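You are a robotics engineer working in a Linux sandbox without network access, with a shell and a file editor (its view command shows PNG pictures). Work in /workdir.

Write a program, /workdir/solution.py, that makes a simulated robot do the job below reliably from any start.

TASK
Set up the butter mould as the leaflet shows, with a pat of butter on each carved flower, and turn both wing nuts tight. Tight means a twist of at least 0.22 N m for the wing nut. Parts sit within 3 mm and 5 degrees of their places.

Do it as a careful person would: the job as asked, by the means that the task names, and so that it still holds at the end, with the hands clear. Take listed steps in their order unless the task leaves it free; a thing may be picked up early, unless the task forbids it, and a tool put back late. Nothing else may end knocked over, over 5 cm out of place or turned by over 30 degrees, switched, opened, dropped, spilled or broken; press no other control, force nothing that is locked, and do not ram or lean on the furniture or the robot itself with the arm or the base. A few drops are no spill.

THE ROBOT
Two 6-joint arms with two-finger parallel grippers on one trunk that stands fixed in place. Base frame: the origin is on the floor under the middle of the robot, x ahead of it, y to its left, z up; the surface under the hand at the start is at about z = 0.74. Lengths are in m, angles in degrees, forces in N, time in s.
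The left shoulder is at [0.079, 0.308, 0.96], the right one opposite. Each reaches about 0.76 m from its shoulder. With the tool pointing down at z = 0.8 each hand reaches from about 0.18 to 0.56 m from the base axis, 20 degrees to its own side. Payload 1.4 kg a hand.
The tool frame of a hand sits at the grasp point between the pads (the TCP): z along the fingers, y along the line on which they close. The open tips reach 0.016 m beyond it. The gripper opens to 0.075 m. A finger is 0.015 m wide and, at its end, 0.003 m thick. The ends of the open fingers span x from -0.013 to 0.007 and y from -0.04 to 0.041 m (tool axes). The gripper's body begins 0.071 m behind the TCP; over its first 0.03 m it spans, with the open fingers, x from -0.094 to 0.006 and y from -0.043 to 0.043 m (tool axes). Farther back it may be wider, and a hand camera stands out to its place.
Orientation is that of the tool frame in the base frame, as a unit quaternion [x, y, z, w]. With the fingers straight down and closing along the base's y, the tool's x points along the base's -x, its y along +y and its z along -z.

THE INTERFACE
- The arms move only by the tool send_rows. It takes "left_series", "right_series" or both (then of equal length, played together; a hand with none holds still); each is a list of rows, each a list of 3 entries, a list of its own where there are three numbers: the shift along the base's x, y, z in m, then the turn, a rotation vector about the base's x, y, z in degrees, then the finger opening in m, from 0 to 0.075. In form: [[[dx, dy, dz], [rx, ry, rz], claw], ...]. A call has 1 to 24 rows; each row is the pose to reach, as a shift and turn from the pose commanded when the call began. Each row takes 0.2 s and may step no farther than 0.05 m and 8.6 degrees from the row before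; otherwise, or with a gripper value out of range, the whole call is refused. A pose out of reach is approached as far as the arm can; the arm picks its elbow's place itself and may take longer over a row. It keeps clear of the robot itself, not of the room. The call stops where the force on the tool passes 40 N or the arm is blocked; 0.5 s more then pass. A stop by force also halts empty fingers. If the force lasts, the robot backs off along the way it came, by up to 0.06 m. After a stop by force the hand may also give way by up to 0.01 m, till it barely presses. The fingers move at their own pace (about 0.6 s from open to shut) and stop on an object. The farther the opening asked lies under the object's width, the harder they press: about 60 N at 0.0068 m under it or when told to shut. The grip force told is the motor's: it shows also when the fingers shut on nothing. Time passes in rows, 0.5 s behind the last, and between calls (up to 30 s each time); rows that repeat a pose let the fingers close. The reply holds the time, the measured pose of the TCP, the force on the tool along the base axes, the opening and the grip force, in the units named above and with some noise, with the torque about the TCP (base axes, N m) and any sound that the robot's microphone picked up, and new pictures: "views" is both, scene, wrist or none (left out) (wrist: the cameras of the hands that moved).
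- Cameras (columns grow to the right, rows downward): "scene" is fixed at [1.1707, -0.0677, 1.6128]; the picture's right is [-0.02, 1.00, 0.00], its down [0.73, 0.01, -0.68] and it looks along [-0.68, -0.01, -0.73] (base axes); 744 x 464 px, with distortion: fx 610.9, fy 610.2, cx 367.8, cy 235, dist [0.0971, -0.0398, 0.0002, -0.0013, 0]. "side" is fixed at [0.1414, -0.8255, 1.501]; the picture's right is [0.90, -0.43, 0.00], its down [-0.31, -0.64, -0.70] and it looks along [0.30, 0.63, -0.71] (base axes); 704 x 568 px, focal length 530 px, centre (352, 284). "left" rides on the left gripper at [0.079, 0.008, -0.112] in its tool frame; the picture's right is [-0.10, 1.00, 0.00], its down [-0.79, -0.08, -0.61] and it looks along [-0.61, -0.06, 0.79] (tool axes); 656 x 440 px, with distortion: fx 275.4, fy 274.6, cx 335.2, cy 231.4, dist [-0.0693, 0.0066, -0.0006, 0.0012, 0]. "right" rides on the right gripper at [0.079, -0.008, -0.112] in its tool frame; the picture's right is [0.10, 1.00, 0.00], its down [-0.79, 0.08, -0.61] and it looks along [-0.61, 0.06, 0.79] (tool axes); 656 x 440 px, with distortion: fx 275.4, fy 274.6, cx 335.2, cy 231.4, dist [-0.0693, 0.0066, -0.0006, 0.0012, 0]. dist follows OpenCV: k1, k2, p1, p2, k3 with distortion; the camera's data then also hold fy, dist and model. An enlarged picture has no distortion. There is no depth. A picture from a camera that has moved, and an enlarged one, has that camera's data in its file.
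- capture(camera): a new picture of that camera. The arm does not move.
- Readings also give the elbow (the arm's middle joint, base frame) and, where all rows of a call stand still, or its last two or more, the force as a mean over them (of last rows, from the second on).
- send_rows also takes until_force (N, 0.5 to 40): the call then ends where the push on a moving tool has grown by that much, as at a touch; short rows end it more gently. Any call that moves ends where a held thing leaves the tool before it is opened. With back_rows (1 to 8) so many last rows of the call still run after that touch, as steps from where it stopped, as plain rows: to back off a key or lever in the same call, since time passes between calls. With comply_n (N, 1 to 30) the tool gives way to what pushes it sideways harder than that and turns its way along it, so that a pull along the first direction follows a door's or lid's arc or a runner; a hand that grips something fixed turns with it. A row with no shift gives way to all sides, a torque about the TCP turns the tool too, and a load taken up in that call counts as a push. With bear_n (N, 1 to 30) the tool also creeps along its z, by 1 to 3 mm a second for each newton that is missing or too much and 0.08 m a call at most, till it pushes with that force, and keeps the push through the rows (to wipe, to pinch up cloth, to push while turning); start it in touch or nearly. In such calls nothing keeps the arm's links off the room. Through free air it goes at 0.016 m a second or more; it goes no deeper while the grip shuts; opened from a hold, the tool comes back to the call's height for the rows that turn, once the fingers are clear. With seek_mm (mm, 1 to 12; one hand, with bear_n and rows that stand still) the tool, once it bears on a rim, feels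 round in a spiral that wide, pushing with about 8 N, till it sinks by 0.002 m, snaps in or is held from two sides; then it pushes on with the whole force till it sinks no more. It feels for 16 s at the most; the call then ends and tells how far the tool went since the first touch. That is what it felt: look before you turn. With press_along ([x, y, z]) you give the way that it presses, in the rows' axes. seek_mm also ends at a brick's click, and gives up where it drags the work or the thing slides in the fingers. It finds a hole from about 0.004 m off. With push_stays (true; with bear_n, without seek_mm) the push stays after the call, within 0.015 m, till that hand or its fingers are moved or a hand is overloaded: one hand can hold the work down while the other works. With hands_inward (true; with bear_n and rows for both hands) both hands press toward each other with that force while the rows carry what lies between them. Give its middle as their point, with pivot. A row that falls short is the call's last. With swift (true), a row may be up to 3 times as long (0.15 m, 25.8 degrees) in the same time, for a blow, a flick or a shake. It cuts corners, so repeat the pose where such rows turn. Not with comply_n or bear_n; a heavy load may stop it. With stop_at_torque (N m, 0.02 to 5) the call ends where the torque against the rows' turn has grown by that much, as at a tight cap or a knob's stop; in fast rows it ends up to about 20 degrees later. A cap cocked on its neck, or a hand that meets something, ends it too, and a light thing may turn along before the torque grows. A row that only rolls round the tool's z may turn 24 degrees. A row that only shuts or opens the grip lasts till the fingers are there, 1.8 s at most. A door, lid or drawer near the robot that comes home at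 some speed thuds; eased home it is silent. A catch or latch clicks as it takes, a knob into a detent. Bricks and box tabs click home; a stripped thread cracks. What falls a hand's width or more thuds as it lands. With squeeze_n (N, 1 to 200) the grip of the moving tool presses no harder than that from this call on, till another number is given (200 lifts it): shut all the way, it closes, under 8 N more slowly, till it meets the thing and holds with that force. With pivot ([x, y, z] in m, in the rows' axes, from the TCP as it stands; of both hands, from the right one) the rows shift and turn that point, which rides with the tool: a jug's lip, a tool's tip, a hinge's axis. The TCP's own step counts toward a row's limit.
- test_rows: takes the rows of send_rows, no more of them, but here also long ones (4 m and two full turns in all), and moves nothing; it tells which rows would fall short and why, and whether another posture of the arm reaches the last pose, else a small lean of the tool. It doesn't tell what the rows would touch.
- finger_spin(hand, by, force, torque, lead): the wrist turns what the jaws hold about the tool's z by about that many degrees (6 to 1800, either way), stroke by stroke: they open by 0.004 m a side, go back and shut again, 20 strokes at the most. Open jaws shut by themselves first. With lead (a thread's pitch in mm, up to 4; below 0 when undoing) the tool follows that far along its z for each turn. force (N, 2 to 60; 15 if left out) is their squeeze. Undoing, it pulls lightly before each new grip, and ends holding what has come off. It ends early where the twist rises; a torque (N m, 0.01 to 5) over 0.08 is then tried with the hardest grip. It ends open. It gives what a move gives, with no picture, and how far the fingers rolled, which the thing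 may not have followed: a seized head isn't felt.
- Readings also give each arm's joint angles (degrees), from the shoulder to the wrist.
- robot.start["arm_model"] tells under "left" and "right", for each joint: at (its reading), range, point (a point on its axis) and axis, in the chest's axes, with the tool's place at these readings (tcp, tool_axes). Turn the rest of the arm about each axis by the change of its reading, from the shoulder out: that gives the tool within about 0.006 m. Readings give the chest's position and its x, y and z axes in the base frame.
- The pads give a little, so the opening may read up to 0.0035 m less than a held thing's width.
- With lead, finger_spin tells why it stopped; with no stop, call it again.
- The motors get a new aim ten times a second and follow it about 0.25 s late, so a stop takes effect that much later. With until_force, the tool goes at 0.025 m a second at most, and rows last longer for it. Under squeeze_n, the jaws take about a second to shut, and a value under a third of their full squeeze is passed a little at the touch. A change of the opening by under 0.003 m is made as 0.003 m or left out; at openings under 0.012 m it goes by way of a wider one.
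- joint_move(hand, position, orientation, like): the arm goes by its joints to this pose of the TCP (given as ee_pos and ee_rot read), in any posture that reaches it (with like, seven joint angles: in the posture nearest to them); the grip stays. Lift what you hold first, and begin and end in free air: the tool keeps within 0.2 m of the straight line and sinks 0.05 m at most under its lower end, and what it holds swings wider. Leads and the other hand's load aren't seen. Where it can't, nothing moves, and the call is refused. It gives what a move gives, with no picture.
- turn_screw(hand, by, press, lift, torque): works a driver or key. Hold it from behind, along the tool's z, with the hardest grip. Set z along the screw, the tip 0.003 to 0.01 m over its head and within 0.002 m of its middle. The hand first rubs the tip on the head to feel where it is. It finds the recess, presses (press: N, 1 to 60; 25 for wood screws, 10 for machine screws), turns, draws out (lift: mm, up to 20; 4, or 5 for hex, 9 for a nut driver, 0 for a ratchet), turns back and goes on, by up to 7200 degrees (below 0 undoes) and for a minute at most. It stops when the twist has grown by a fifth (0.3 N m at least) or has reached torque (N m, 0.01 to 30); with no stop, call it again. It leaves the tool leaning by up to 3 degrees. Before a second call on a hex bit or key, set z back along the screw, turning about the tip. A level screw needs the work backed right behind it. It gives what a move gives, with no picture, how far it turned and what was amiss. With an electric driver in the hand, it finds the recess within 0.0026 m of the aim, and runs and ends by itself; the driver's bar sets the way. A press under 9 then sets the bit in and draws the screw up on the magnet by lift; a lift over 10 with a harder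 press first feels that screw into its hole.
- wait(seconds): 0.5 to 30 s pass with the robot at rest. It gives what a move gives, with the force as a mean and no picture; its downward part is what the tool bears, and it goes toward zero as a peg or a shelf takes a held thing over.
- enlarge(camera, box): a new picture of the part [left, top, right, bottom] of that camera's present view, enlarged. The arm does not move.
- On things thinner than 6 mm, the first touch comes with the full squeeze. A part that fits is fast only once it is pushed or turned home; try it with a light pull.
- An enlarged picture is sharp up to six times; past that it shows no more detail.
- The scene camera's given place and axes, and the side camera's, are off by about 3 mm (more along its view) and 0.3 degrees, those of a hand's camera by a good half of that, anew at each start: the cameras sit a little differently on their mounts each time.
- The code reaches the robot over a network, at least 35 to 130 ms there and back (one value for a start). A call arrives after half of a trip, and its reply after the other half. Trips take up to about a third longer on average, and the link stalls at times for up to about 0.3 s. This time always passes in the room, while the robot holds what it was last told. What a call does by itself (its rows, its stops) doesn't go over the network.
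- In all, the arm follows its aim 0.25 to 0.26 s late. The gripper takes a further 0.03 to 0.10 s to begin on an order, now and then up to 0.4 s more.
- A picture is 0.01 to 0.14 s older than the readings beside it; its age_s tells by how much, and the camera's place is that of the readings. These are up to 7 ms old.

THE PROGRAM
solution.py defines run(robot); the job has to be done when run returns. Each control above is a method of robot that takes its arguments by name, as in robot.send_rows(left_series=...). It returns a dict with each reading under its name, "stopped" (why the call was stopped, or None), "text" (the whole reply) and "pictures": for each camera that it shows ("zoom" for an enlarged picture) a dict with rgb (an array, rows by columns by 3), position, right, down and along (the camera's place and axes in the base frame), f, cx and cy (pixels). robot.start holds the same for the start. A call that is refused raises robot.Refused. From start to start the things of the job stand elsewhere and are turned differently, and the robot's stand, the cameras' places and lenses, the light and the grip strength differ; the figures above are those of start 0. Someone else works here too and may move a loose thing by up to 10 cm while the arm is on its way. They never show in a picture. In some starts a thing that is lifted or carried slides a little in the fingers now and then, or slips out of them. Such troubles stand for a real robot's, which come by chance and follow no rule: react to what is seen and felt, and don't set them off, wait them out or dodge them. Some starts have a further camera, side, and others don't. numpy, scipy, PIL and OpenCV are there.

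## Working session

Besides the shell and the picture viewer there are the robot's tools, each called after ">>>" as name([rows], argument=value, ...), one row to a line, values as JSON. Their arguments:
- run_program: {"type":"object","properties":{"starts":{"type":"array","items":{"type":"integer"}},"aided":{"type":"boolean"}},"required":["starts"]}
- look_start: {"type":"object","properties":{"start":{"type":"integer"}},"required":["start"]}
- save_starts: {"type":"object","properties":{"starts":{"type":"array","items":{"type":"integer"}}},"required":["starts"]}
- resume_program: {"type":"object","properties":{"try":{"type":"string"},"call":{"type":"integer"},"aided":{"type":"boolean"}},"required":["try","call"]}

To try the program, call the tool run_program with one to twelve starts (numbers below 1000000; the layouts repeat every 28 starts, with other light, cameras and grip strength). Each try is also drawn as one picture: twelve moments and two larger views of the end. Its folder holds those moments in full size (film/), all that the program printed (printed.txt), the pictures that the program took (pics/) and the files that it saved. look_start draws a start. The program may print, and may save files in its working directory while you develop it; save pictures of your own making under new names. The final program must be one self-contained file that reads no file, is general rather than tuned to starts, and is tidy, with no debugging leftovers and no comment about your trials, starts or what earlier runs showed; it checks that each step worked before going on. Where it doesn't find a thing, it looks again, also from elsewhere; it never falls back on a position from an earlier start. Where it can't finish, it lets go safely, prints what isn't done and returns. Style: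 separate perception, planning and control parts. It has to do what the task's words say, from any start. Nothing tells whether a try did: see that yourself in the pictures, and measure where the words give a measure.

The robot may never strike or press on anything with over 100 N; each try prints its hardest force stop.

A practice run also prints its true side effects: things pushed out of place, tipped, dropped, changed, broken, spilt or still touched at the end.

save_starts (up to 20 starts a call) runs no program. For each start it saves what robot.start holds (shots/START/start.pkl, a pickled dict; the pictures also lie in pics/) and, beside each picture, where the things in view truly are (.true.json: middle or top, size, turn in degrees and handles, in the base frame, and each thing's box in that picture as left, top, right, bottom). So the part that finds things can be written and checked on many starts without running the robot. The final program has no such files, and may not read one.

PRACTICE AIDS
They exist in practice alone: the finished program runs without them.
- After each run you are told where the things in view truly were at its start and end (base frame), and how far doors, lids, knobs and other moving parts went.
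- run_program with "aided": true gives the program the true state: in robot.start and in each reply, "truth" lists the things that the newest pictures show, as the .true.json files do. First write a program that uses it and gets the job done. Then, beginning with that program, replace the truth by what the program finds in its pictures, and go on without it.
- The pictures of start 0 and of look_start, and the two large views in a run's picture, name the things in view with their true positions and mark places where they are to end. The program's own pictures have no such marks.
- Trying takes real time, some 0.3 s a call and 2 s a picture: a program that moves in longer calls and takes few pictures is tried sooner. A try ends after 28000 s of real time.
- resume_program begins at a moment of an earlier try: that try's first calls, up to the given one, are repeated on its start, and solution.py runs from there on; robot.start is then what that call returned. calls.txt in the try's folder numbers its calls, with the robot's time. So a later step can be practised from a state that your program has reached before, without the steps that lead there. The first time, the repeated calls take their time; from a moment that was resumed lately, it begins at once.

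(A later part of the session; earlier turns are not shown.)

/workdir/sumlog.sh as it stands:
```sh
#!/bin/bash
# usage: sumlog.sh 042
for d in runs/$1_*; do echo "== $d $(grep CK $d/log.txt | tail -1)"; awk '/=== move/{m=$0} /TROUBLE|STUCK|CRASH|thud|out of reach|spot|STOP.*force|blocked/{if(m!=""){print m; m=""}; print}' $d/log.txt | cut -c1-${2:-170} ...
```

```bash
cd /workdir; ./sumlog.sh 084 | cut -c1-200; awk '/=== move cross/{p=1} p' runs/084_start47/log.txt | grep -v ^CK | cut -c1-170 | head -150
```

```text
== runs/084_start26 CK 469 1805s real 196s cpu
[35 131s] === move wing nut left cost 6.6 lean 44 w 46 [518.9 283.1 747.8] -> [500.0 240.0 743.9] False 
[44] TROUBLE the part has left the fingers
[47 158s] spot wing nut was [497.4 248.7 740.0] ('q 0.98 share 1.00', '[490.3 221.5 739.9]', 128, 0) []
== runs/084_start27 CK 474 1733s real 193s cpu
[87 243s] === move carved plate left cost 0.5 lean 30 w 46 [624.8 379.7 739.5] -> [362.1 86.6 764.2] True 
[91] TROUBLE the carved plate is not where it should be
[94 257s] spot carved plate was [624.9 379.6 739.6] ('q 0.17 share 0.92', '[676.5 521.1 772.9]', 92, 89) []
[95 257s] spot carved plate was [625.1 379.2 739.6] ('q 1.00 share 1.00', '[528.8 369.0 740.0]', 170, 0) []
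== runs/084_start46 CK 607 2141s real 283s cpu
[12 70s] === move press bar left cost 4.4 lean 45 w 28 [352.6 -214.9 739.8] -> [740.0 387.1 879.6] True 
[41 144s] spot carved plate was [652.9 376.6 740.0] ('q 0.95 share 0.95', '[653.4 365.5 740.0]', 116, 0) []
[78 236s] === move wing nut right cost 3.2 lean 54 w 46 [360.5 -444.0 748.9] -> [360.0 -440.0 743.9] False 
[86] TROUBLE stopped in row 4 (right hand): the held thing left the tool; the commanded pose is now the measured one
[90 257s] spot wing nut was [344.9 -440.6 749.0] ('q 0.94 share 1.00', '[351.7 -448.8 754.0]', -12, 123) []
[194 505s] === move long side left cost 0.0 lean 10 w 10 [450.4 387.6 747.9] -> [337.6 87.7 757.7] True 
[200] TROUBLE the part has left the fingers
[201 520s] spot long side was [434.9 281.0 740.0] ('q 0.93 share 0.94', '[442.7 292.8 800.3]', 8, 106) []
[201 520s] === move long side right cost 19.8 lean -38 w 67 [442.7 292.8 800.3] -> [520.0 -380.0 740.0] False 
[206] TROUBLE the long side has been moved
[209 551s] spot long side was [424.6 286.3 792.2] ('q 0.00 share 0.56', '[450.8 385.2 747.6]', 31, 0) []
[210 551s] spot long side was [424.6 286.2 792.2] None []
[213 579s] spot long side was [424.7 286.1 792.2] ('q 0.81 share 0.95', '[425.6 284.7 792.7]', 3, 102) []
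[306 816s] === move butter pat right cost 0.1 lean 20 w 44 [462.1 -191.9 747.6] -> [368.5 46.0 798.0] True 
[315] TROUBLE the part has left the fingers
[316 835s] spot butter pat was [459.6 -174.0 740.0] ('q 0.94 share 0.58', '[455.5 -189.0 748.4]', 155, 1) []
== runs/084_start47 CK 492 1773s real 209s cpu
[89 247s] === move carved plate right cost 1.4 lean 30 w 46 [639.3 -230.5 739.7] -> [399.4 -8.9 763.9] True 
[93] TROUBLE the carved plate is not where it should be
[96 262s] spot carved plate was [639.1 -230.4 739.7] ('q 0.99 share 0.92', '[693.1 -234.4 740.1]', -2, 0) []
[168 433s] === move cross board left cost 0.0 lean 10 w 10 [413.9 392.8 747.5] -> [391.4 29.5 764.0] True 
[174 444s] grasp miss [0.3 -1.6 0.3] [-0.3 -0.1 -0.1]
[175 446s] width 9.1 10.0
[176 447s] inward [0. 0. 0.]
[178 454s] align [-0.8 0.2 59.6] [0.2 0.2 0.1]
[179 454s] glance side cross 0.49/109 base 0.97/161 | bad: ['long ', 'cross']
[179 454s] glance again 0.67 0.68 cross 0.97/40 base 0.87/460 | bad: []
[180 460s] align [-0.7 0.2 54.0] [0.2 0.2 0.1]
[181 463s] down [0.0 0.7 43.1] [0.2 -0.0 0.1] entry 50 cmd 43 F [0.6 -0.5 -0.2] off [0.0 0.0 0.0] 
[182 466s] down [0.4 0.0 14.8] [0.2 -0.1 0.2] entry 22 cmd 15 F [0.3 -0.3 0.2] off [0.0 0.0 0.0] 
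[183 468s] down [0.1 0.2 -0.2] [0.1 -0.0 0.2] entry 0 cmd 0 F [0.7 -1.4 2.0] off [0.0 0.0 0.0] 
[185 472s] placed [-0.0 0.5 -0.3] [0.1 0.0 0.4]
[185 472s] === move cross board left cost 0.3 lean 20 w 10 [424.2 343.7 747.5] -> [406.9 -47.7 763.9] True 
[189 481s] grasp miss [0.5 -1.0 -0.2] [-0.1 -0.1 -0.0]
[190 482s] width 9.0 10.0
[191 483s] inward [0. 0. 0.]
[193 489s] align [0.4 1.6 57.7] [0.3 0.1 0.1]
[195 492s] align [0.5 0.6 53.7] [0.0 -0.1 0.2]
[196 495s] down [0.3 0.8 42.2] [0.1 0.0 0.2] entry 50 cmd 43 F [0.7 0.5 0.0] off [0.0 0.0 0.0] 
[197 498s] down [0.4 0.8 15.2] [0.0 -0.1 0.2] entry 22 cmd 15 F [-1.2 1.5 -0.4] off [0.0 0.0 0.0] 
[198 500s] down [0.8 0.4 11.7] [-0.1 -0.2 0.1] entry 0 cmd 0 F [1.1 -1.1 7.0] off [0.0 0.0 0.0] 
[200 504s] placed [0.5 0.2 0.7] [1.7 1.2 -0.5]
[200 504s] === move cross board left cost 0.0 lean 10 w 10 [434.5 294.7 747.4] -> [376.7 105.5 764.0] True 
[201 508s] look l cross 1.00/53 | bad: ['carve']
[203 512s] grasp miss [-0.7 -0.2 0.7] [-0.2 -0.0 -0.1]
[204 514s] width 9.1 10.0
[205 515s] inward [0. 0. 0.]
[206 519s] look l cross 0.95/40 base 0.79/343 | bad: []
[207 521s] align [-1.9 -1.0 59.4] [0.2 0.1 0.1]
[208 521s] glance side cross 0.98/204 base 0.94/210 | bad: ['cross']
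[209 524s] look l cross 0.98/40 base 0.78/352 | bad: []
[209 524s] align [1.3 0.7 54.5] [0.4 -0.3 -0.1]
[210 527s] down [0.3 0.1 42.5] [0.0 0.1 -0.0] entry 50 cmd 43 F [-0.2 0.0 0.0] off [0.0 0.0 0.0] 
[211 530s] look l cross 1.00/39 base 0.82/369 | bad: ['cross']
[211 530s] down [0.8 0.5 14.4] [0.0 0.2 0.0] entry 22 cmd 15 F [0.1 0.2 0.0] off [0.0 0.0 0.0] 
[212 532s] look l cross 1.00/33 base 0.82/340 | bad: ['cross']
[212 532s] down [0.7 0.6 0.0] [-0.0 0.1 0.0] entry 0 cmd 0 F [-1.1 -0.2 2.9] off [0.0 0.0 0.0] 
[214 536s] placed [0.2 0.5 -0.1] [-0.0 0.4 -0.2]
[214 536s] === move butter pat right cost 0.0 lean 10 w 44 [266.2 -144.9 748.1] -> [399.5 -9.5 798.0] True 
[216 543s] look r butte 0.96/90 | bad: ['cross']
[218 547s] grasp miss [-0.4 0.8 0.4] [-0.1 0.4 -0.1]
[219 550s] width 42.6 44.0
[220 551s] inward [15.  0.  0.]
[223 560s] align [1.9 -0.3 47.5] [-0.0 -0.1 0.2]
[224 560s] glance scene butte 0.79/169 base 0.93/301 | bad: ['cross']
[227 565s] align [1.1 0.7 40.9] [0.1 0.2 -0.0]
[229 568s] down [1.7 -0.7 32.4] [-0.3 0.3 -0.2] entry 38 cmd 31 F [-0.3 -0.4 0.0] off [0.0 0.0 0.0] 
[231 570s] down [1.5 0.2 21.2] [-0.2 -0.9 -0.1] entry 0 cmd 0 F [-0.6 -1.0 0.1] off [0.0 0.0 0.0] 
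[234 575s] glance side butte 1.00/38 base 0.95/436 | bad: ['cross']
[234 575s] tap (1.0, 38.0) (np.float64(0.0002904998033609052), np.float64(-4.272624736122898e-05))
[234 575s] placed [-0.4 -0.1 -0.5] [-0.0 0.1 0.4]
[236 575s] placed [0.8 0.0 -0.1] [0.1 0.2 0.4]
[236 575s] === move butter pat right cost 1.4 lean 20 w 64 [295.7 -226.2 747.7] -> [384.1 66.6 798.0] True 
[238 583s] look r butte 0.90/104 | bad: ['cross']
[239 585s] look r butte 0.89/110 | bad: ['cross']
[240 586s] grasp miss [0.1 0.3 0.3] [0.2 0.2 0.2]
[241 588s] width 62.0 64.0
[242 590s] look r butte 0.99/121 | bad: ['cross']
[242 590s] inward [0. 0. 0.]
[243 596s] look r butte 0.94/122 base 0.91/307 | bad: ['cross']
[244 598s] align [1.6 -2.5 45.0] [-0.9 -0.3 0.4]
[248 603s] align [1.7 -1.3 40.2] [-0.6 -0.4 -0.1]
[250 606s] glance scene butte 0.68/43 base 0.93/416 | bad: ['cross']
[250 606s] down [0.1 -0.6 30.0] [-0.6 -0.3 -0.0] entry 38 cmd 31 F [-0.4 0.0 -1.1] off [0.0 0.0 0.0] 
[251 609s] look r butte 0.96/67 base 0.91/388 | bad: ['cross']
[252 609s] down [0.8 -1.6 21.6] [4.3 -0.3 0.0] entry 0 cmd 0 F [0.5 0.1 -0.2] off [0.0 0.0 0.0] 
[255 614s] tap (0.9660104444646271, 91.0) (np.float64(0.0007269060653582043), np.float64(-0.0014105234011475057))
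[255 614s] look r butte 0.00/0 base 0.91/259 | bad: ['cross']
[255 614s] placed [0.7 0.7 -1.5] [-0.1 -0.0 0.1]
[257 614s] placed [0.5 1.3 0.1] [-0.0 -0.1 0.3]
[257 614s] === move pressing block right cost 0.0 lean 10 w 20 [457.6 -169.2 740.3] -> [398.6 -10.1 803.9] True 
[258 621s] look r press 0.91/139 | bad: ['long ', 'cross']
[259 623s] look r press 0.93/144 | bad: ['cross']
[262 627s] grasp miss [-0.2 -1.3 -0.6] [-0.0 0.0 0.0]
[263 628s] width 20.6 20.4
[264 630s] look r press 0.98/119 | bad: ['cross']
[264 630s] inward [0. 0. 0.]
[266 638s] align [-1.4 0.5 17.6] [0.1 -0.3 0.3]
[268 640s] align [-0.5 0.0 15.0] [0.1 -0.3 0.2]
[269 643s] down [0.9 -0.6 4.5] [-0.1 -0.0 0.2] entry 10 cmd 3 F [-0.3 0.0 0.5] off [0.0 0.0 0.0] 
[270 645s] down [0.7 -0.5 -0.0] [-0.1 -0.4 0.3] entry 0 cmd 0 F [-0.7 -0.1 2.3] off [0.0 0.0 0.0] 
[272 648s] placed [-0.1 -1.8 2.2] [0.5 -1.7 -0.2]
[272 648s] === move pressing block left cost 0.1 lean 20 w 20 [567.9 246.4 739.6] -> [383.3 66.4 804.0] True 
[276 660s] grasp miss [0.7 -0.1 0.4] [0.0 0.1 0.0]
[277 661s] width 20.4 20.4
[278 663s] inward [0. 0. 0.]
[280 668s] look l press 0.95/122 base 0.79/386 | bad: []
[280 668s] align [1.2 0.4 18.3] [-0.1 -0.3 -0.1]
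[281 668s] glance side press 0.63/126 base 1.00/146 | bad: ['press', 'long ', 'cross']
[281 668s] glance again 0.78 0.78 press 0.96/124 base 0.79/387 | bad: []
[282 674s] align [1.2 0.6 13.8] [0.2 -0.4 0.2]
[283 677s] look l press 0.94/79 base 0.80/412 | bad: []
[283 677s] down [-0.4 -1.4 5.5] [-0.1 -0.1 -0.3] entry 10 cmd 3 F [0.0 0.3 0.4] off [0.0 0.0 0.0] 
[284 678s] look l press 0.88/77 base 0.79/429 | bad: []
[284 678s] down [-0.3 -1.3 0.5] [-0.1 -0.1 -0.3] entry 0 cmd 0 F [-0.7 0.1 0.0] off [0.0 0.0 0.0] 
[286 683s] placed [-0.6 -0.5 2.1] [-0.4 1.3 -1.0]
[286 683s] === move press bar right cost 0.2 lean 20 w 28 [435.6 -385.6 739.4] -> [390.9 28.2 836.9] True 
[290 693s] grasp miss [0.6 0.1 -0.7] [-0.1 0.1 0.0]
[291 694s] width 27.2 28.0
[292 696s] inward [0. 0. 0.]
[295 704s] align [1.7 -0.2 31.8] [-0.3 -0.1 0.4]
[297 706s] align [-0.5 0.1 28.1] [-0.0 0.1 0.3]
[298 709s] down [0.0 -0.3 15.6] [-0.3 0.3 0.2] entry 23 cmd 16 F [1.1 1.3 0.6] off [0.0 0.0 0.0] 
[299 712s] down [0.6 -0.1 -0.5] [-0.4 -0.1 0.2] entry 0 cmd 0 F [-0.7 0.9 1.4] off [0.0 0.0 0.0] 
[301 716s] placed [-0.1 0.3 1.0] [-0.1 0.5 0.2]
[301 716s] === move wing nut right cost 0.0 lean 0 w 18 [439.3 -280.1 739.4] -> [413.4 -87.9 857.8] True 
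[303 722s] look r wing  0.99/79 | bad: ['cross']
[304 724s] look r wing  0.94/89 | bad: ['cross']
[304 724s] grasp miss [0.0 -0.8 -0.1] [-0.0 0.0 0.1]
[305 727s] width 16.9 18.0
[306 728s] look r wing  0.96/67 | bad: ['cross']
[306 728s] inward [0. 0. 0.]
[308 736s] align [-0.4 -0.1 8.5] [0.3 -0.1 0.2]
[310 738s] align [-0.7 0.4 3.9] [0.2 0.4 0.0]
[314 749s] pull 1.43 [ 2.2  1.2 -4.7]
[319 767s] stroke h117.8 w16.9 False 0.07 yaw -48 0.93 None
[323 783s] stroke h117.1 w16.9 False 0.03 yaw 134 0.96 None
[329 802s] stroke h116.4 w16.9 False -0.01 yaw -44 0.92 None
[335 820s] stroke h115.6 w16.9 False 0.0 yaw 137 0.91 None
[341 839s] stroke h114.9 w16.8 False 0.02 yaw -42 0.90 None
[347 858s] stroke h114.2 w16.8 False 0.01 yaw 139 0.92 None
[353 876s] stroke h113.5 w16.1 False 0.02 yaw -39 0.94 None
[360 899s] stroke h112.9 w16.9 False 0.01 yaw 151 0.97 None
[365 916s] stroke h112.3 w16.8 False 0.09 yaw -45 0.91 None
[371 935s] stroke h111.7 w16.1 False 0.03 yaw 140 0.96 None
[378 957s] stroke h111.1 w16.9 False 0.0 yaw -28 0.91 None
  [382] STOP stopped in row 4 (right hand): the torque grew by the amount asked; the commanded pose is now the measured one
  [382] > stopped in row 4 (right hand): the torque grew by the amount asked; the commanded pose is now the measured one
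[382 970s] stroke h111.0 w16.0 True -0.06 yaw 138 0.94 None
[384 972s] twist 0.11
[385 973s] twist 0.15
[386 974s] twist 0.23
[387 976s] twist 0.23
[388 977s] twist 0.28
[389 978s] twist 0.37
[390 979s] twist 0.43
[391 980s] twist 0.48
[392 982s] twist 0.55
[395 986s] === move wing nut left cost 0.0 lean 0 w 18 [296.9 282.6 740.3] -> [368.2 143.7 858.1] True 
[398 994s] look l wing  0.99/77 | bad: ['long ']
[399 997s] look l wing  0.94/87 | bad: ['long ']
[399 997s] grasp miss [-0.5 1.3 -0.0] [0.2 0.3 0.1]
[400 999s] width 16.9 18.0
[401 1001s] look l wing  0.94/60 | bad: ['long ']
[401 1001s] inward [0. 0. 0.]
[403 1007s] align [1.7 1.0 7.6] [0.4 -0.7 -0.2]
[407 1012s] align [1.4 1.0 5.0] [0.3 -0.4 -0.0]
[411 1024s] pull 0.61 [ 0.4 -1.1 -5.7]
[416 1044s] stroke h117.8 w16.0 False 0.08 yaw -102 0.93 None
[423 1067s] stroke h117.0 w16.9 False 0.02 yaw 92 0.92 None
```

```bash
cd /workdir; ls; wc src/*.py; cat src/skills.py
```

```text
build.py
crop.py
dev.py
dev_solution.py
ed.py
lay.py
lint.py
mont.py
pics
replay.py
runs
shots
solution.py
src
start0
sumlog.sh
sv
t_apart.py
t_arms.py
t_ba.py
t_beam.py
t_but.py
t_but2.py
t_but3.py
t_but4.py
t_but5.py
t_cmd.py
t_col.py
t_dent.py
t_det.py
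t_det2.py
t_det3.py
t_dim.py
t_dims.py
t_err.py
t_fail.py
t_far.py
t_fing.py
t_fing2.py
t_fit.py
t_floor.py
t_go.py
t_guard.py
t_guard2.py
t_jerr.py
t_jerr2.py
t_kin.py
t_limb.py
t_look.py
t_loop.py
t_map.py
t_map2.py
t_noise.py
t_nut.py
t_nut2.py
t_nut3.py
t_nut4.py
t_nut5.py
t_off.py
t_off2.py
t_off3.py
t_open.py
t_pat.py
t_plan.py
t_plan2.py
t_plan3.py
t_rake.py
t_rows.py
t_s1.py
t_s2.py
t_site.py
t_slid.py
t_slid2.py
t_spot.py
t_stuck.py
t_survey.py
t_truth.py
topdown.py
v
   163    913   7678 src/control.py
    51    213   3006 src/explore.py
   394   2824  23711 src/finding.py
    96    281   2041 src/geom.py
   141    647   9760 src/harness.py
   214   1145  10470 src/job.py
    70    460   3456 src/kin.py
   525   3946  30912 src/planning.py
   228   1346   9647 src/shapes.py
   720   4241  37595 src/skills.py
    13     48    767 src/t_side.py
   305   2100  15566 src/vision.py
   409   2263  19424 src/world.py
  3329  20427 174033 total
from control import *


class Stuck(Exception):
    """The job cannot be finished."""


class Seat:
    """A part's place in the base's frame. It is let go `drop` above it and may first touch at the `entries` above it."""

    def __init__(self, kind, x, y, z, turn=0, entries=(), drop=0):
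        self.kind, self.pose = kind, pose(rot_z(turn * DEG), np.array([x, y, z]) * MM)
        self.entries, self.drop = np.array(entries) * MM, drop * MM
        self.thing, self.hand, self.done = None, None, False

    def poses(self):
        return [self.pose @ pose(rot_z(a * DEG)) for a in range(0, 360, 30 if self.kind == "wing nut" else 180)]


def leaflet_steps():
    return [[Seat("carved plate", x, 0, 24, entries=[5]) for x in (-39, 39)],
            [Seat("long side", 0, y, 18, entries=[18, 6]) for y in (-29, 29)],
            [Seat("cross board", x, 0, 24, 90, entries=[50, 22]) for x in (0, -78, 78)],
            [Seat("butter pat", x, 0, 36, entries=[38], drop=22) for x in (-39, 39)],
            [Seat("pressing block", x, 0, 64, entries=[10]) for x in (-39, 39)],
            [Seat("press bar", 0, 0, 97, entries=[23])],
            [Seat("wing nut", x, 0, 118, entries=[2]) for x in (-118, 118)]]


NUT_DOWN, PITCH, TIGHT = 0.111, 1.25 * MM, 0.48
BOSS_GRASP = pinch(0, 0, 3.5 * MM, 0, 0)


def resting_doubt(thing, place, shift_mm, turn_deg):
    """The covariance of a thing that rests on the table or on other things; a lying nut may also roll onto a wing."""
    cov = spread((shift_mm, shift_mm, 0.2), (0.2, 0.2, turn_deg)) + is_perched(thing.kind, place) * spread(3, 4)
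    return cov + (thing.kind == "wing nut" and rest_of(thing.kind, place) == 1) * spread(0, (0, 0, 12), place[:3, :3])


class Worker:
    """The handling skills."""

    def __init__(self, link, world, planner):
        self.link, self.world, self.planner = link, world, planner
        self.arms = {hand: Arm(link, world, name) for name, hand in world.hands.items()}
        self.finder, self.base = Finder(world), None

    def note(self, *words):
        pass

    def way(self, arm, goal, opening):
        up, middle, over = self.planner.path(arm.hand, goal, arm.opening if opening is None else opening)
        rise = arm.straight(up, 0.025) if norm(pose_gap(arm.hand.tool, up)[0]) > 2 * MM else []
        return rise + [middle, over] + arm.straight(goal, 0.02, over)

    def travel(self, arm, goal, opening=None, look=True):
        arm.go(self.way(arm, goal, opening), opening, look=look)

    def park(self, needed=None):
        """Takes the arms home, both at once if both are out, unless only the needed one is."""
        homes = {arm: mirrored(hand, *HOME) for hand, arm in self.arms.items()}
        out = [arm for arm, home in homes.items() if norm(pose_gap(arm.hand.tool, home)[0]) > 0.05]
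        if len(out) == 2:
            go_together({arm: self.way(arm, homes[arm], None) for arm in out})
        elif out and out[0] is not needed:
            self.travel(out[0], homes[out[0]], look=False)

    def call_on(self, hand):
        """The arm of this hand, with the other one out of its way."""
        self.park(self.arms[hand])
        return self.arms[hand]

    def look_from(self, hand, tool):
        """The arm of this hand, with a picture from this pose or as near to it as it gets."""
        arm = self.call_on(hand)
        try:
            self.travel(arm, tool, OPEN)
        except FellShort:
            arm.rest()
        return arm

    def survey(self):
        """Finds the parts and maps the table: from across it, from high above, and if need be from nearer by."""
        for hand, arm in self.arms.items():
            arm.go([mirrored(hand, *HOME)], OPEN)
        self.finder.take_in(View(self.link.capture(camera="scene")["pictures"]["scene"]), self.world.cameras["scene"])
        for rows in (HIGH_LOOKOUTS, LOW_LOOKOUTS):
            for hand, tool in self.planner.lookouts(rows):
                self.finder.take_in(View(self.look_from(hand, tool).picture), hand)
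            self.finder.settle()
            missing = [looks.shape.name for looks in self.finder.missing() if looks.shape.name != "leaflet"]
            if not missing:
                self.finder.add_holders()
            self.planner.floor = self.finder.floor()
            if not missing:
                self.base = self.world.of_kind("base")[0]
                for name, camera in self.world.cameras.items():
                    if name != "scene":
                        self.world.observe(View(self.link.capture(camera=name)["pictures"][name]), camera)
                return
        raise Stuck("not found: " + ", ".join(missing))

    def search_views(self, point):
        """Pictures of the place round the point, then of the whole table, each with its camera and how far to look."""
        for camera in self.world.cameras.values():
            view = self.enlarged(camera, point + box_dots((-0.12, 0.12), (-0.12, 0.12), (0, 0), 1))
            if view:
                self.world.observe(view, camera)
                yield view, camera, 0.15
        for views, reach in ((self.planner.vantages(point), 0.15), (self.planner.lookouts(LOW_LOOKOUTS + HIGH_LOOKOUTS), 1.5)):
            for hand, tool in views:
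                arm = self.look_from(hand, tool)
                arm.look()
                yield arm.view, hand, reach

    def find_again(self, thing):
        """Looks for a lost thing till one picture shows it clearly or two agree."""
        earlier = []
        for view, camera, reach in self.search_views(thing.centre):
            sighting = self.finder.spot(view, camera, thing, reach)
            self.note("spot", view, thing, sighting)
            if sighting and sighting.quality > 0.5:
                if sighting.quality > 0.78 or any(norm(s.centre - sighting.centre) < 8 * MM for s in earlier):
                    self.world.relocate(thing, sighting.pose, resting_doubt(thing, sighting.pose, 3, 4), camera)
                    return
                earlier.append(sighting)
        raise Stuck("a %s cannot be found" % thing.kind)

    def distrust(self, thing):
        """Allows for a thing having slid between the pads, or having been pushed."""
        if thing.holder:
            about_pads = carried(np.eye(3), thing.grip[:3, 3] - PAD)
            turn = min(0.6 / thing.shape.size.max(), 10)
            self.world.loosen(thing, about_pads @ spread((5, 0.4, 5), (turn / 4, turn, turn / 4)) @ about_pads.T)
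        else:
            self.world.loosen(thing, spread(3, 4) if thing.base else resting_doubt(thing, thing.pose, 8, 8))

    def watch(self, arm, *things):
        """Looks from the hand, and once more with less trust in the model if one of these things does not fit."""
        state = self.world.state()
        arm.look()
        self.note("look", arm, things)
        doubtful = [t for t in things if not t.fits()]
        if doubtful:
            self.world.restore(state)
            arm.rest()
            self.world.slacken(arm.hand, 9)
            for t in doubtful:
                self.distrust(t)
            state = self.world.state()
            arm.look()
            self.note("look", arm, things)
            for t in things:
                if not t.fits(0.5 if t.holder else 0.4 if t.base or t is self.base else 0.62):
                    self.world.restore(state)
                    t.lost = not t.holder and not t.base
                    raise Trouble("the %s is not where it should be" % t.kind)
        for t in self.planner.loose():
            if t.seen[1] > 40 and not t.holder:
                t.strikes = (t.strikes + 1) * (t.seen[0] < 0.4)

    def enlarged(self, camera, points):
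        """An enlarged picture of these points from a fixed camera, or None if they are out of its view."""
        box = camera.box_round(points)
        return box and View(self.link.enlarge(camera=camera.name, box=box)["pictures"]["zoom"])

    def glance(self, thing):
        """Fits the model to the fixed camera that shows most of the thing; of a held one, most that the hand's doesn't."""
        def worth(camera):
            camera.view.pose = camera.pose
            shown = visible_edges(camera.view, thing, self.world.known, self.world.covers(camera), 1.0)["weight"].sum()
            return shown * (0.3 + abs(unit(thing.centre - camera.pose[:3, 3]) @ thing.holder.tool[:3, 1]) if thing.holder else 1)

        def agreement():
            """How well the thing fits this picture and the last one from the hand that holds it."""
            for picture, eye in views:
                picture.pose = eye.pose
            return np.mean([support(picture, thing, self.world.known, self.world.covers(eye))[0] for picture, eye in views])

        camera, thing.seen = max(self.world.cameras.values(), key=worth), (0.0, 0.0)
        view = self.enlarged(camera, apply(thing.pose, thing.shape.corners))
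        if not view:
            return
        state = self.world.state()
        self.world.observe(view, camera)
        self.note("glance", view, (thing, self.base), camera.name)
        if thing.seen[1] > 25 and not thing.fits(0.62 if thing.kind == "butter pat" else 0.82):
            views = [(view, camera)] + ([(self.arms[thing.holder].view, thing.holder)] if thing.holder else [])
            before, first, seen = agreement(), self.world.state(), thing.seen
            self.world.restore(state)
            self.distrust(thing)
            for picture, eye in views:
                self.world.observe(picture, eye)
            self.note("glance", view, (thing, self.base), "again %.2f %.2f" % (before, agreement()))
            if agreement() < max(before + 0.08, 0.6):
                self.world.restore(first)
                thing.seen = seen

    def steer(self, arm, target, tolerance, tries=3):
        """Corrects by the readings till the tool is at the pose."""
        for _ in range(tries):
            if norm(pose_gap(arm.hand.tool, target)[0]) < tolerance:
                break
            arm.go([target], pace=0.3)

    def close_on(self, arm, move):
        """Grips a part. The fingers pass the squeeze asked at the touch, so a pat gets the least, and again till it holds."""
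        def holds():
            return arm.hand.squeeze > 1.8 and arm.hand.width < move.width - 0.4 * MM

        if move.thing.kind != "butter pat":
            arm.grip(0, squeeze_n=200 if move.thing.kind != "wing nut" else 10 if move.width > 0.03 else 25)
            return
        for squeeze in (1, 1, 1, 1.5, 1.5, 2, 2):
            arm.grip(0, 2, squeeze_n=squeeze)
            if not holds():
                arm.grip(0, 2)
            if holds():
                return
            arm.grip(move.width + 9 * MM)
        raise Trouble("the fingers do not take hold of the butter pat")

    def pick(self, arm, move):
        thing, hand, centre = move.thing, arm.hand, move.thing.centre

        def tool(height):
            return raised(stance(thing) @ move.tool, height)

        def watch():
            self.watch(arm, thing)
            if norm(thing.centre - centre) > 0.015:
                thing.lost = True
                raise Trouble("the %s has been moved" % thing.kind)

        thing.tried_grasps.append((hand, move.tool))
        over = apply(thing.pose, thing.shape.corners)[:, 2].max() - apply(tool(0), CLOUD.hull)[:, 2].min()
        self.travel(arm, tool(over + 0.04), move.opening)
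        watch()
        arm.go(arm.straight(tool(over + 0.005)), look=True)
        watch()
        touching = thing.kind == "wing nut" and rest_of(thing.kind, thing.pose) > 0
        arm.go(arm.straight(tool(3 * MM * touching), 0.006), look=True)
        watch()
        self.steer(arm, tool(3 * MM * touching), 1.5 * MM)
        if touching:
            arm.go(arm.straight(tool(-1.5 * MM), 0.003), free=False)
        self.note("grasp", arm, tool(0))
        miss, ahead = pose_gap(hand.tool, tool(0))[0], -unit(np.cross(UP, hand.tool[:3, 1]))
        short = np.clip(miss @ ahead, 0, 0.02 * (hand.joints[2] < CREEPS_BELOW))
        if norm(miss - ahead * short) > 8 * MM:
            raise Trouble("the hand does not get to the " + thing.kind)
        thing.lost, thing.guesses = True, [thing.pose]
        self.close_on(arm, move)
        self.note("width", hand.width / MM, move.width / MM)
        if abs(hand.width - move.width + 1 * MM) > (12 if move.rough else 5 if thing.kind == "butter pat" else 3.5) * MM:
            raise Trouble("the grip on the %s failed" % thing.kind)
        planned, grip = inv(move.tool), inv(hand.tool) @ thing.pose
        d, turn = pose_gap(planned, grip)
        grip, cov = moved(planned, d * [1, 0, 1], turn * [0, 1, 0]), spread((0.8, 0.2, 0.8), (0.4, 1.5, 0.25))
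        if move.rough:
            grip = between(planned, inv(hand.tool) @ thing.pose, 0.5)
            cov = spread(3, (3, 3, 12), planned[:3, :3] @ thing.pose[:3, :3].T)
        elif thing.kind == "butter pat":
            across = np.abs(move.tool[:2, 1])
            thing.shape = make_butter(squeezed=1 - across * (1 - (hand.width + 0.2 * MM) / move.width))
        elif thing.kind == "pressing block" or (thing.kind == "wing nut" and not touching):
            grip = moved(grip, turn=planned[:3, 2] * (turn @ planned[:3, 2]))
            cov = cov + spread(0, (0, 0, 3), planned[:3, :3])
        elif thing.kind == "wing nut":
            grip = inv(hand.tool) @ thing.pose
            grip = moved(grip, -apply(grip, UP * WING_TIP) * [0, 1, 0])
            about_tips = carried(np.eye(3), -grip[:3, 2] * WING_TIP)
            cov = about_tips @ spread((1, 0.3, 1), (4, 7, 4)) @ about_tips.T
        self.world.take(thing, hand, grip, cov)
        arm.go(arm.straight(raised(hand.tool, 0.03), 0.01), look=True)
        self.watch(arm, thing)
< truncated lines 371-539 >
..., (-6, 0, 0, 2))
            for reach in (8, 9, 10):
                if 2.5 * MM < low < 12 * MM:
                    low = play(2, (-6, -reach, 0, 2), (-6, reach, 0, 2), (-6, -reach, 0, 2), (-6, 0, 0, 2))
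            for _ in range(2 * (low < 3.5 * MM)):
                play(3, (-4, 0, 1, 2), (7, 0, 1, 2), (7, 0, 0, 0), (6, 0, -2, -1), (0, 0, -3, 0))
                if self.misfit(thing, self.base.pose @ local)[1] < 3 * MM:
                    return
        raise Trouble("the long side does not go in")

    def check_grip(self, move):
        """A part that has swung round between the pads is to be put down and taken anew."""
        if abs(pose_gap(inv(move.tool), move.thing.grip)[1][1]) > 15 * DEG:
            move.tries += 1
            raise Trouble("the %s has turned in the fingers" % move.thing.kind)

    def fingertips_at(self, arm, point):
        """The tool's pose, turned as it is, with the ends of the nearly shut fingers down in a cell at this point."""
        cloud = apply(arm.hand.tool, CLOUD.at(POKING))
        ends = cloud[cloud[:, 2] < cloud[:, 2].min() + 8 * MM]
        return moved(arm.hand.tool, point - [*(ends.min(0) + ends.max(0))[:2] / 2, ends[:, 2].min()])

    def brush(self, arm, low, drag):
        """Brings the fingertips down to this pose, draws them along, and lifts them."""
        high, end = raised(low, 0.045), moved(low, drag)
        arm.go(arm.straight(high) + [high] * 3, POKING)
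        arm.go(arm.straight(low, 0.004) + arm.straight(end, 0.0012, low) + arm.straight(raised(end, 0.006), 0.002, end)
               + arm.straight(high, 0.015, raised(end, 0.006)), free=False, look=True)

    def tap_down(self, arm, thing, place):
        """Pushes a dropped pat level with the fingertips, unless a fixed camera shows that it is."""
        state = self.world.state()
        self.glance(thing)
        self.note("tap", thing.seen, self.misfit(thing, place))
        if thing.seen[0] < 0.62 or thing.seen[1] < 10 or self.misfit(thing, place)[1] > 4 * MM:
            self.world.restore(state)
            self.brush(arm, self.fingertips_at(arm, apply(place, UP * (thing.shape.size[2] + 4 * MM))), np.zeros(3))

    def centre_pat(self, arm, thing, local):
        """Draws a pat that has bounced into a corner of its cell back to the middle, with the fingertips resting on it."""
        for attempt in range(5):
            self.world.put(thing, self.base.pose @ local, spread((2, 2, 0.2), (0.3, 0.3, 1.5)), self.base)
            thing.shape = make_cell_butter()
            arm.look()
            self.glance(thing)
            back = ((self.base.pose @ local)[:3, 3] - thing.pose[:3, 3]) * [1, 1, 0]
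            self.note("placed", thing, self.base.pose @ local)
            if norm(back) < 1.9 * MM or attempt == 4:
                return
            low = self.fingertips_at(arm, apply(thing.pose, UP * (thing.shape.size[2] - (4 + attempt / 3) * MM)))
            self.brush(arm, low, back + unit(back) * (3 + 2 * attempt) * MM)

    def lower_in(self, arm, move):
        """Brings the held part over its seat and down into it."""
        thing, (seat, local) = move.thing, move.goal
        self.travel(arm, self.base.pose @ raised(local, seat.entries[0] + 0.022) @ inv(thing.grip))
        self.world.jolt(thing)
        self.watch(arm, thing, self.base)
        self.check_grip(move)
        self.hover(arm, thing, local, seat.entries[0] + 0.009, 4 * MM)
        self.glance(thing)
        self.check_grip(move)
        if thing.kind == "long side":
            self.sweep_in(arm, thing, local)
        else:
            self.hover(arm, thing, local, seat.entries[0] + 0.004, (1.1 if seat.drop else 1.5) * MM)
            for entry in seat.entries:
                offset = self.peck(arm, thing, local, entry, max(entry - 7 * MM, -3 * MM))
            end = pose(rot_z(offset[2] / 2), (*offset[:2] / 2, seat.drop or -3 * MM))
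            arm.go(arm.straight(self.base.pose @ local @ end @ inv(thing.grip), 0.005), free=False, look=True)
            self.world.jolt(thing)
            self.watch(arm, thing, self.base)
            if seat.drop:
                self.glance(thing)
            self.note("down", thing, self.base.pose @ local, 0, 0, arm.hand.force, offset)
        if self.misfit(thing, self.base.pose @ local)[1] > max(seat.drop + 0.009, 0.012):
            raise Trouble("the %s does not go down" % thing.kind)

    def insert(self, arm, move):
        """Builds the held part in. One that leaves the fingers right over its seat may well have dropped into it."""
        thing, (seat, local) = move.thing, move.goal
        thing.guesses.append(self.base.pose @ local)
        try:
            self.lower_in(arm, move)
        except Trouble:
            sideways, high = self.misfit(thing, self.base.pose @ local)
            if not arm.hand.has_lost_load() or sideways > 6 * MM or high > seat.entries[0] + 6 * MM:
                raise
        self.let_go(arm, move, move.width + (0.02 if seat.drop else 0.007))
        place, tilts = self.base.pose @ local, np.minimum(1.5, 2 * MM / thing.shape.size[[1, 0, 0]] / DEG)
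        self.world.put(thing, place, spread((1, 1, 1.5), tilts, place[:3, :3]), self.base)
        arm.go(arm.straight(raised(arm.hand.tool, 0.05), 0.01), look=True)
        if seat.drop:
            self.tap_down(arm, thing, place)
        self.watch(arm, thing, self.base)
        self.note("placed", thing, self.base.pose @ local)
        if not self.settle_in(thing, seat):
            self.glance(thing)
            if not self.settle_in(thing, seat):
                raise Trouble("the %s does not sit right" % thing.kind)
        if seat.drop:
            self.centre_pat(arm, thing, local)

    def settle_in(self, thing, seat):
        """Takes the part as built in if it sits in the seat. Returns whether it does."""
        sideways, high = min(self.misfit(thing, self.base.pose @ local) for local in seat.poses())
        if sideways < 3.5 * MM and high < (8 if seat.drop else 3.5) * MM:
            thing.base, seat.thing, seat.done = self.base, thing, True
        return seat.done

    def on_stud(self, seat, yaw, height):
        return pose(rot_z(yaw), apply(self.base.pose, [*seat.pose[:2, 3], height]))

    def stroke_ends(self, hand, seat, grasp):
        """The nut's turn with the wrist wound back, and at the end of a stroke, which leaves room for tightening."""
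        ends = []
        for roll in (-102 * DEG, 78 * DEG):
            yaw = math.atan2(*(self.on_stud(seat, 0, 0)[:3, 3] - hand.kin.foot)[1::-1]) - roll
            yaw -= math.atan2(-grasp[0, 1], grasp[1, 1])
            for _ in range(4):
                yaw += wrap(hand.joints_for(self.on_stud(seat, yaw, NUT_DOWN) @ grasp)[5] - roll)
            ends.append(yaw)
        return ends

    def turn(self, arm, seat, grasp, start, end, height, **options):
        yaws = np.linspace(start, end, int(abs(end - start) / (7.9 * DEG)) + 2)[1:]
        return arm.go([self.on_stud(seat, yaw, height) @ grasp for yaw in yaws], **options)

    def start_nut(self, arm, move):
        """Sets the nut on its stud and gives it a first turn, till a light pull no longer lifts it."""
        thing, seat, hand = move.thing, move.goal[0], arm.hand
        rest = seat.pose[2, 3]
        for _ in range(4):
            first, last = self.stroke_ends(hand, seat, inv(thing.grip))
            local = inv(self.base.pose) @ self.on_stud(seat, first, rest)
            self.travel(arm, self.base.pose @ raised(local, 0.022) @ inv(thing.grip))
            self.watch(arm, thing, self.base)
            self.hover(arm, thing, local, 0.009, 2 * MM)
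            self.world.loosen(thing, spread((1.3, 0, 1.3), (0, 1, 0)))
            self.glance(thing)
            self.hover(arm, thing, local, 0.005, 0.8 * MM)
            arm.go(arm.straight(self.base.pose @ raised(local, -0.004) @ inv(thing.grip), 0.002), free=False)
            self.turn(arm, seat, inv(thing.grip), first, last, rest - 0.004, free=False, stop_at_torque=0.15)
            low = hand.tool
            arm.go(arm.straight(raised(low, 0.009), 0.003), free=False)
            self.note("pull", (hand.tool[2, 3] - low[2, 3]) / MM, hand.force)
            if hand.tool[2, 3] - low[2, 3] < 0.004:
                arm.go([low], free=False)
                there = self.on_stud(seat, yaw_of(thing.pose), rest)
                self.world.put(thing, there, spread((0.3, 0.3, 1), (0.5, 0.5, 8)), self.base)
                thing.base, seat.thing, seat.hand = self.base, thing, hand
                arm.grip(OPEN, 2)
                return
            self.distrust(thing)
            self.watch(arm, thing, self.base)
            self.glance(thing)
        raise Trouble("the wing nut does not take the thread")

    def find_wings(self, arm, thing):
        """Looks at a nut on its stud, whichever way its wings point."""
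        def agreement(where):
            others = [t for t in self.world.known if t is not thing]
            share, count = support(arm.view, Body(thing.shape, where), others, arm.hand.bodies())
            return (share - 0.5) * count

        self.watch(arm, self.base)
        best = max((moved(thing.pose, turn=UP * a * DEG) for a in range(-90, 90, 6)), key=agreement)
        if agreement(best) > agreement(thing.pose) + 2:
            self.world.put(thing, best, spread((0.3, 0.3, 0.8), (0.3, 0.3, 4)), self.base)
            self.world.observe(arm.view, arm.hand, [thing], rough=False)

    def screw_down(self, seat):
        """Turns a nut down its stud, half a turn at a time, and then tight."""
        thing, hand, arm = seat.thing, seat.hand, self.call_on(seat.hand)
        first, last = self.stroke_ends(hand, seat, BOSS_GRASP)

        def height():
            return float(np.clip((inv(self.base.pose) @ thing.pose)[2, 3], NUT_DOWN, seat.pose[2, 3]))

        def wound_back():
            return first + 11 * DEG - (first + 11 * DEG - yaw_of(thing.pose)) % math.pi

        def turned():
            return (first + last) / 2 + wrap(yaw_of(hand.tool @ inv(BOSS_GRASP)) - (first + last) / 2)

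        if norm(apply(hand.tool, PAD) - thing.centre) > 0.008:
            self.travel(arm, self.on_stud(seat, wound_back(), height() + 0.03) @ BOSS_GRASP, OPEN)
            self.find_wings(arm, thing)
            arm.go(arm.straight(self.on_stud(seat, wound_back(), height()) @ BOSS_GRASP, 0.008))
        stops = 0
        for _ in range(22):
            for _ in range(3):
                self.turn(arm, seat, BOSS_GRASP, turned(), wound_back(), height(), look=True)
                self.find_wings(arm, thing)
                if abs(wrap(wound_back() - turned(), math.pi)) < 12 * DEG:
                    break
            arm.grip(0, squeeze_n=30)
            start, stopped = turned(), False
            if abs(hand.width - 17 * MM) < 4 * MM:
                stopped = self.turn(arm, seat, BOSS_GRASP, start, last, height() - 1.5 * MM, free=False, stop_at_torque=0.13)
            stops = (stops + 1) * stopped
            self.note("stroke", thing, seat, height() / MM, hand.width / MM, stopped, hand.torque[2])
            seat.done = stopped and height() < NUT_DOWN + (1 + min(stops, 2) * 1.5) * MM and self.tighten(arm, seat, turned())
            arm.grip(OPEN)
            gone = turned() - start
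            there = self.on_stud(seat, yaw_of(thing.pose) + gone, max(height() + PITCH * gone / (2 * math.pi), NUT_DOWN))
            self.world.put(thing, there, spread((0.3, 0.3, 0.6), (0.3, 0.3, 12)), self.base)
            if seat.done:
                arm.go(arm.straight(raised(hand.tool, 0.04), 0.01))
                return
        raise Trouble("the wing nut does not come tight")

    def tighten(self, arm, seat, yaw):
        """Turns on in small steps till the wrist shows the twist, with a margin for its friction."""
        arm.grip(0, 2, squeeze_n=200)
        for step in range(1, 12):
            arm.go([self.on_stud(seat, yaw - step * 3 * DEG, NUT_DOWN) @ BOSS_GRASP] * 2, free=False)
            self.note("twist", arm.hand.torque[2])
            if arm.hand.torque[2] > TIGHT or arm.hand.joints[5] > 110 * DEG:
                break
        tight = arm.hand.torque[2] > TIGHT
        arm.go([arm.hand.tool], free=False)
        return tight

    def move_base(self, site):
        """Takes the base by both studs to its site."""
        def plan():
            way = self.planner.carry_base(base, site)
            if not way:
                raise Trouble("the base cannot be taken by both studs")
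            return way

        base = self.base
        self.park()
        for _ in range(2):
            go_together({self.arms[hand]: self.way(self.arms[hand], raised(start, 0.075), 0.045)
                         for hand, (start, _) in plan()[0].items()}, 0.045, views="wrist")
            for arm in self.arms.values():
                self.watch(arm, base)
            tools, site, lift = plan()
            if all(norm(pose_gap(hand.tool, ends[0])[1]) < 0.3 for hand, ends in tools.items()):
                break
        arms = {self.arms[hand]: ends for hand, ends in tools.items()}
        go_together({arm: arm.straight(raised(start, 0.06)) + arm.straight(start, start=raised(start, 0.06))
                     for arm, (start, _) in arms.items()})
        for arm, (start, _) in arms.items():
            self.steer(arm, start, 1.5 * MM)
            arm.grip(0, squeeze_n=30)
            self.note("width", arm.hand.width / MM, 16)
            if abs(arm.hand.width - 15.5 * MM) > 3 * MM:
                raise Trouble("the grip on a stud failed")
        first = base.pose
        studs = {arm: apply(inv(first), apply(ends[0], PAD)) for arm, ends in arms.items()}
        count = int(max(norm(pose_gap(*ends)[0]) for ends in arms.values()) / 0.012) + 2

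        def tool(arm, part, height):
            m = between(*arms[arm], part)
            return moved(m, apply(between(first, site, part), studs[arm]) - apply(m, PAD) + UP * height)

        def held_at():
            pads = [apply(arm.hand.tool, PAD) for arm in sorted(arms, key=lambda arm: studs[arm][0])]
            return pose(rot_z(math.atan2(*(pads[1] - pads[0])[1::-1])), (*np.mean(pads, 0)[:2], TABLE))

        rises = np.linspace(0, lift, int(lift / 0.01) + 2)[1:]
        way = [(0, h) for h in rises] + [(p, lift) for p in np.linspace(0, 1, count)[1:]]
        go_together({arm: [tool(arm, *at) for at in way] for arm in arms})
        self.note("base", held_at(), site, lift)
        site = moved(site, *(0.8 * miss for miss in pose_gap(held_at(), site)))
        go_together({arm: [tool(arm, 1, lift - h) for h in (0, 0, *rises)] for arm in arms})
        self.note("base", held_at(), site, lift)
        self.world.put(base, held_at(), spread((3, 3, 0.2), (0.1, 0.1, 1.5)))
        for arm in arms:
            arm.grip(0.045, 2)
        go_together({arm: arm.straight(raised(arm.hand.tool, 0.08)) for arm in arms}, views="wrist")
        for arm in arms:
            self.watch(arm, base)
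```

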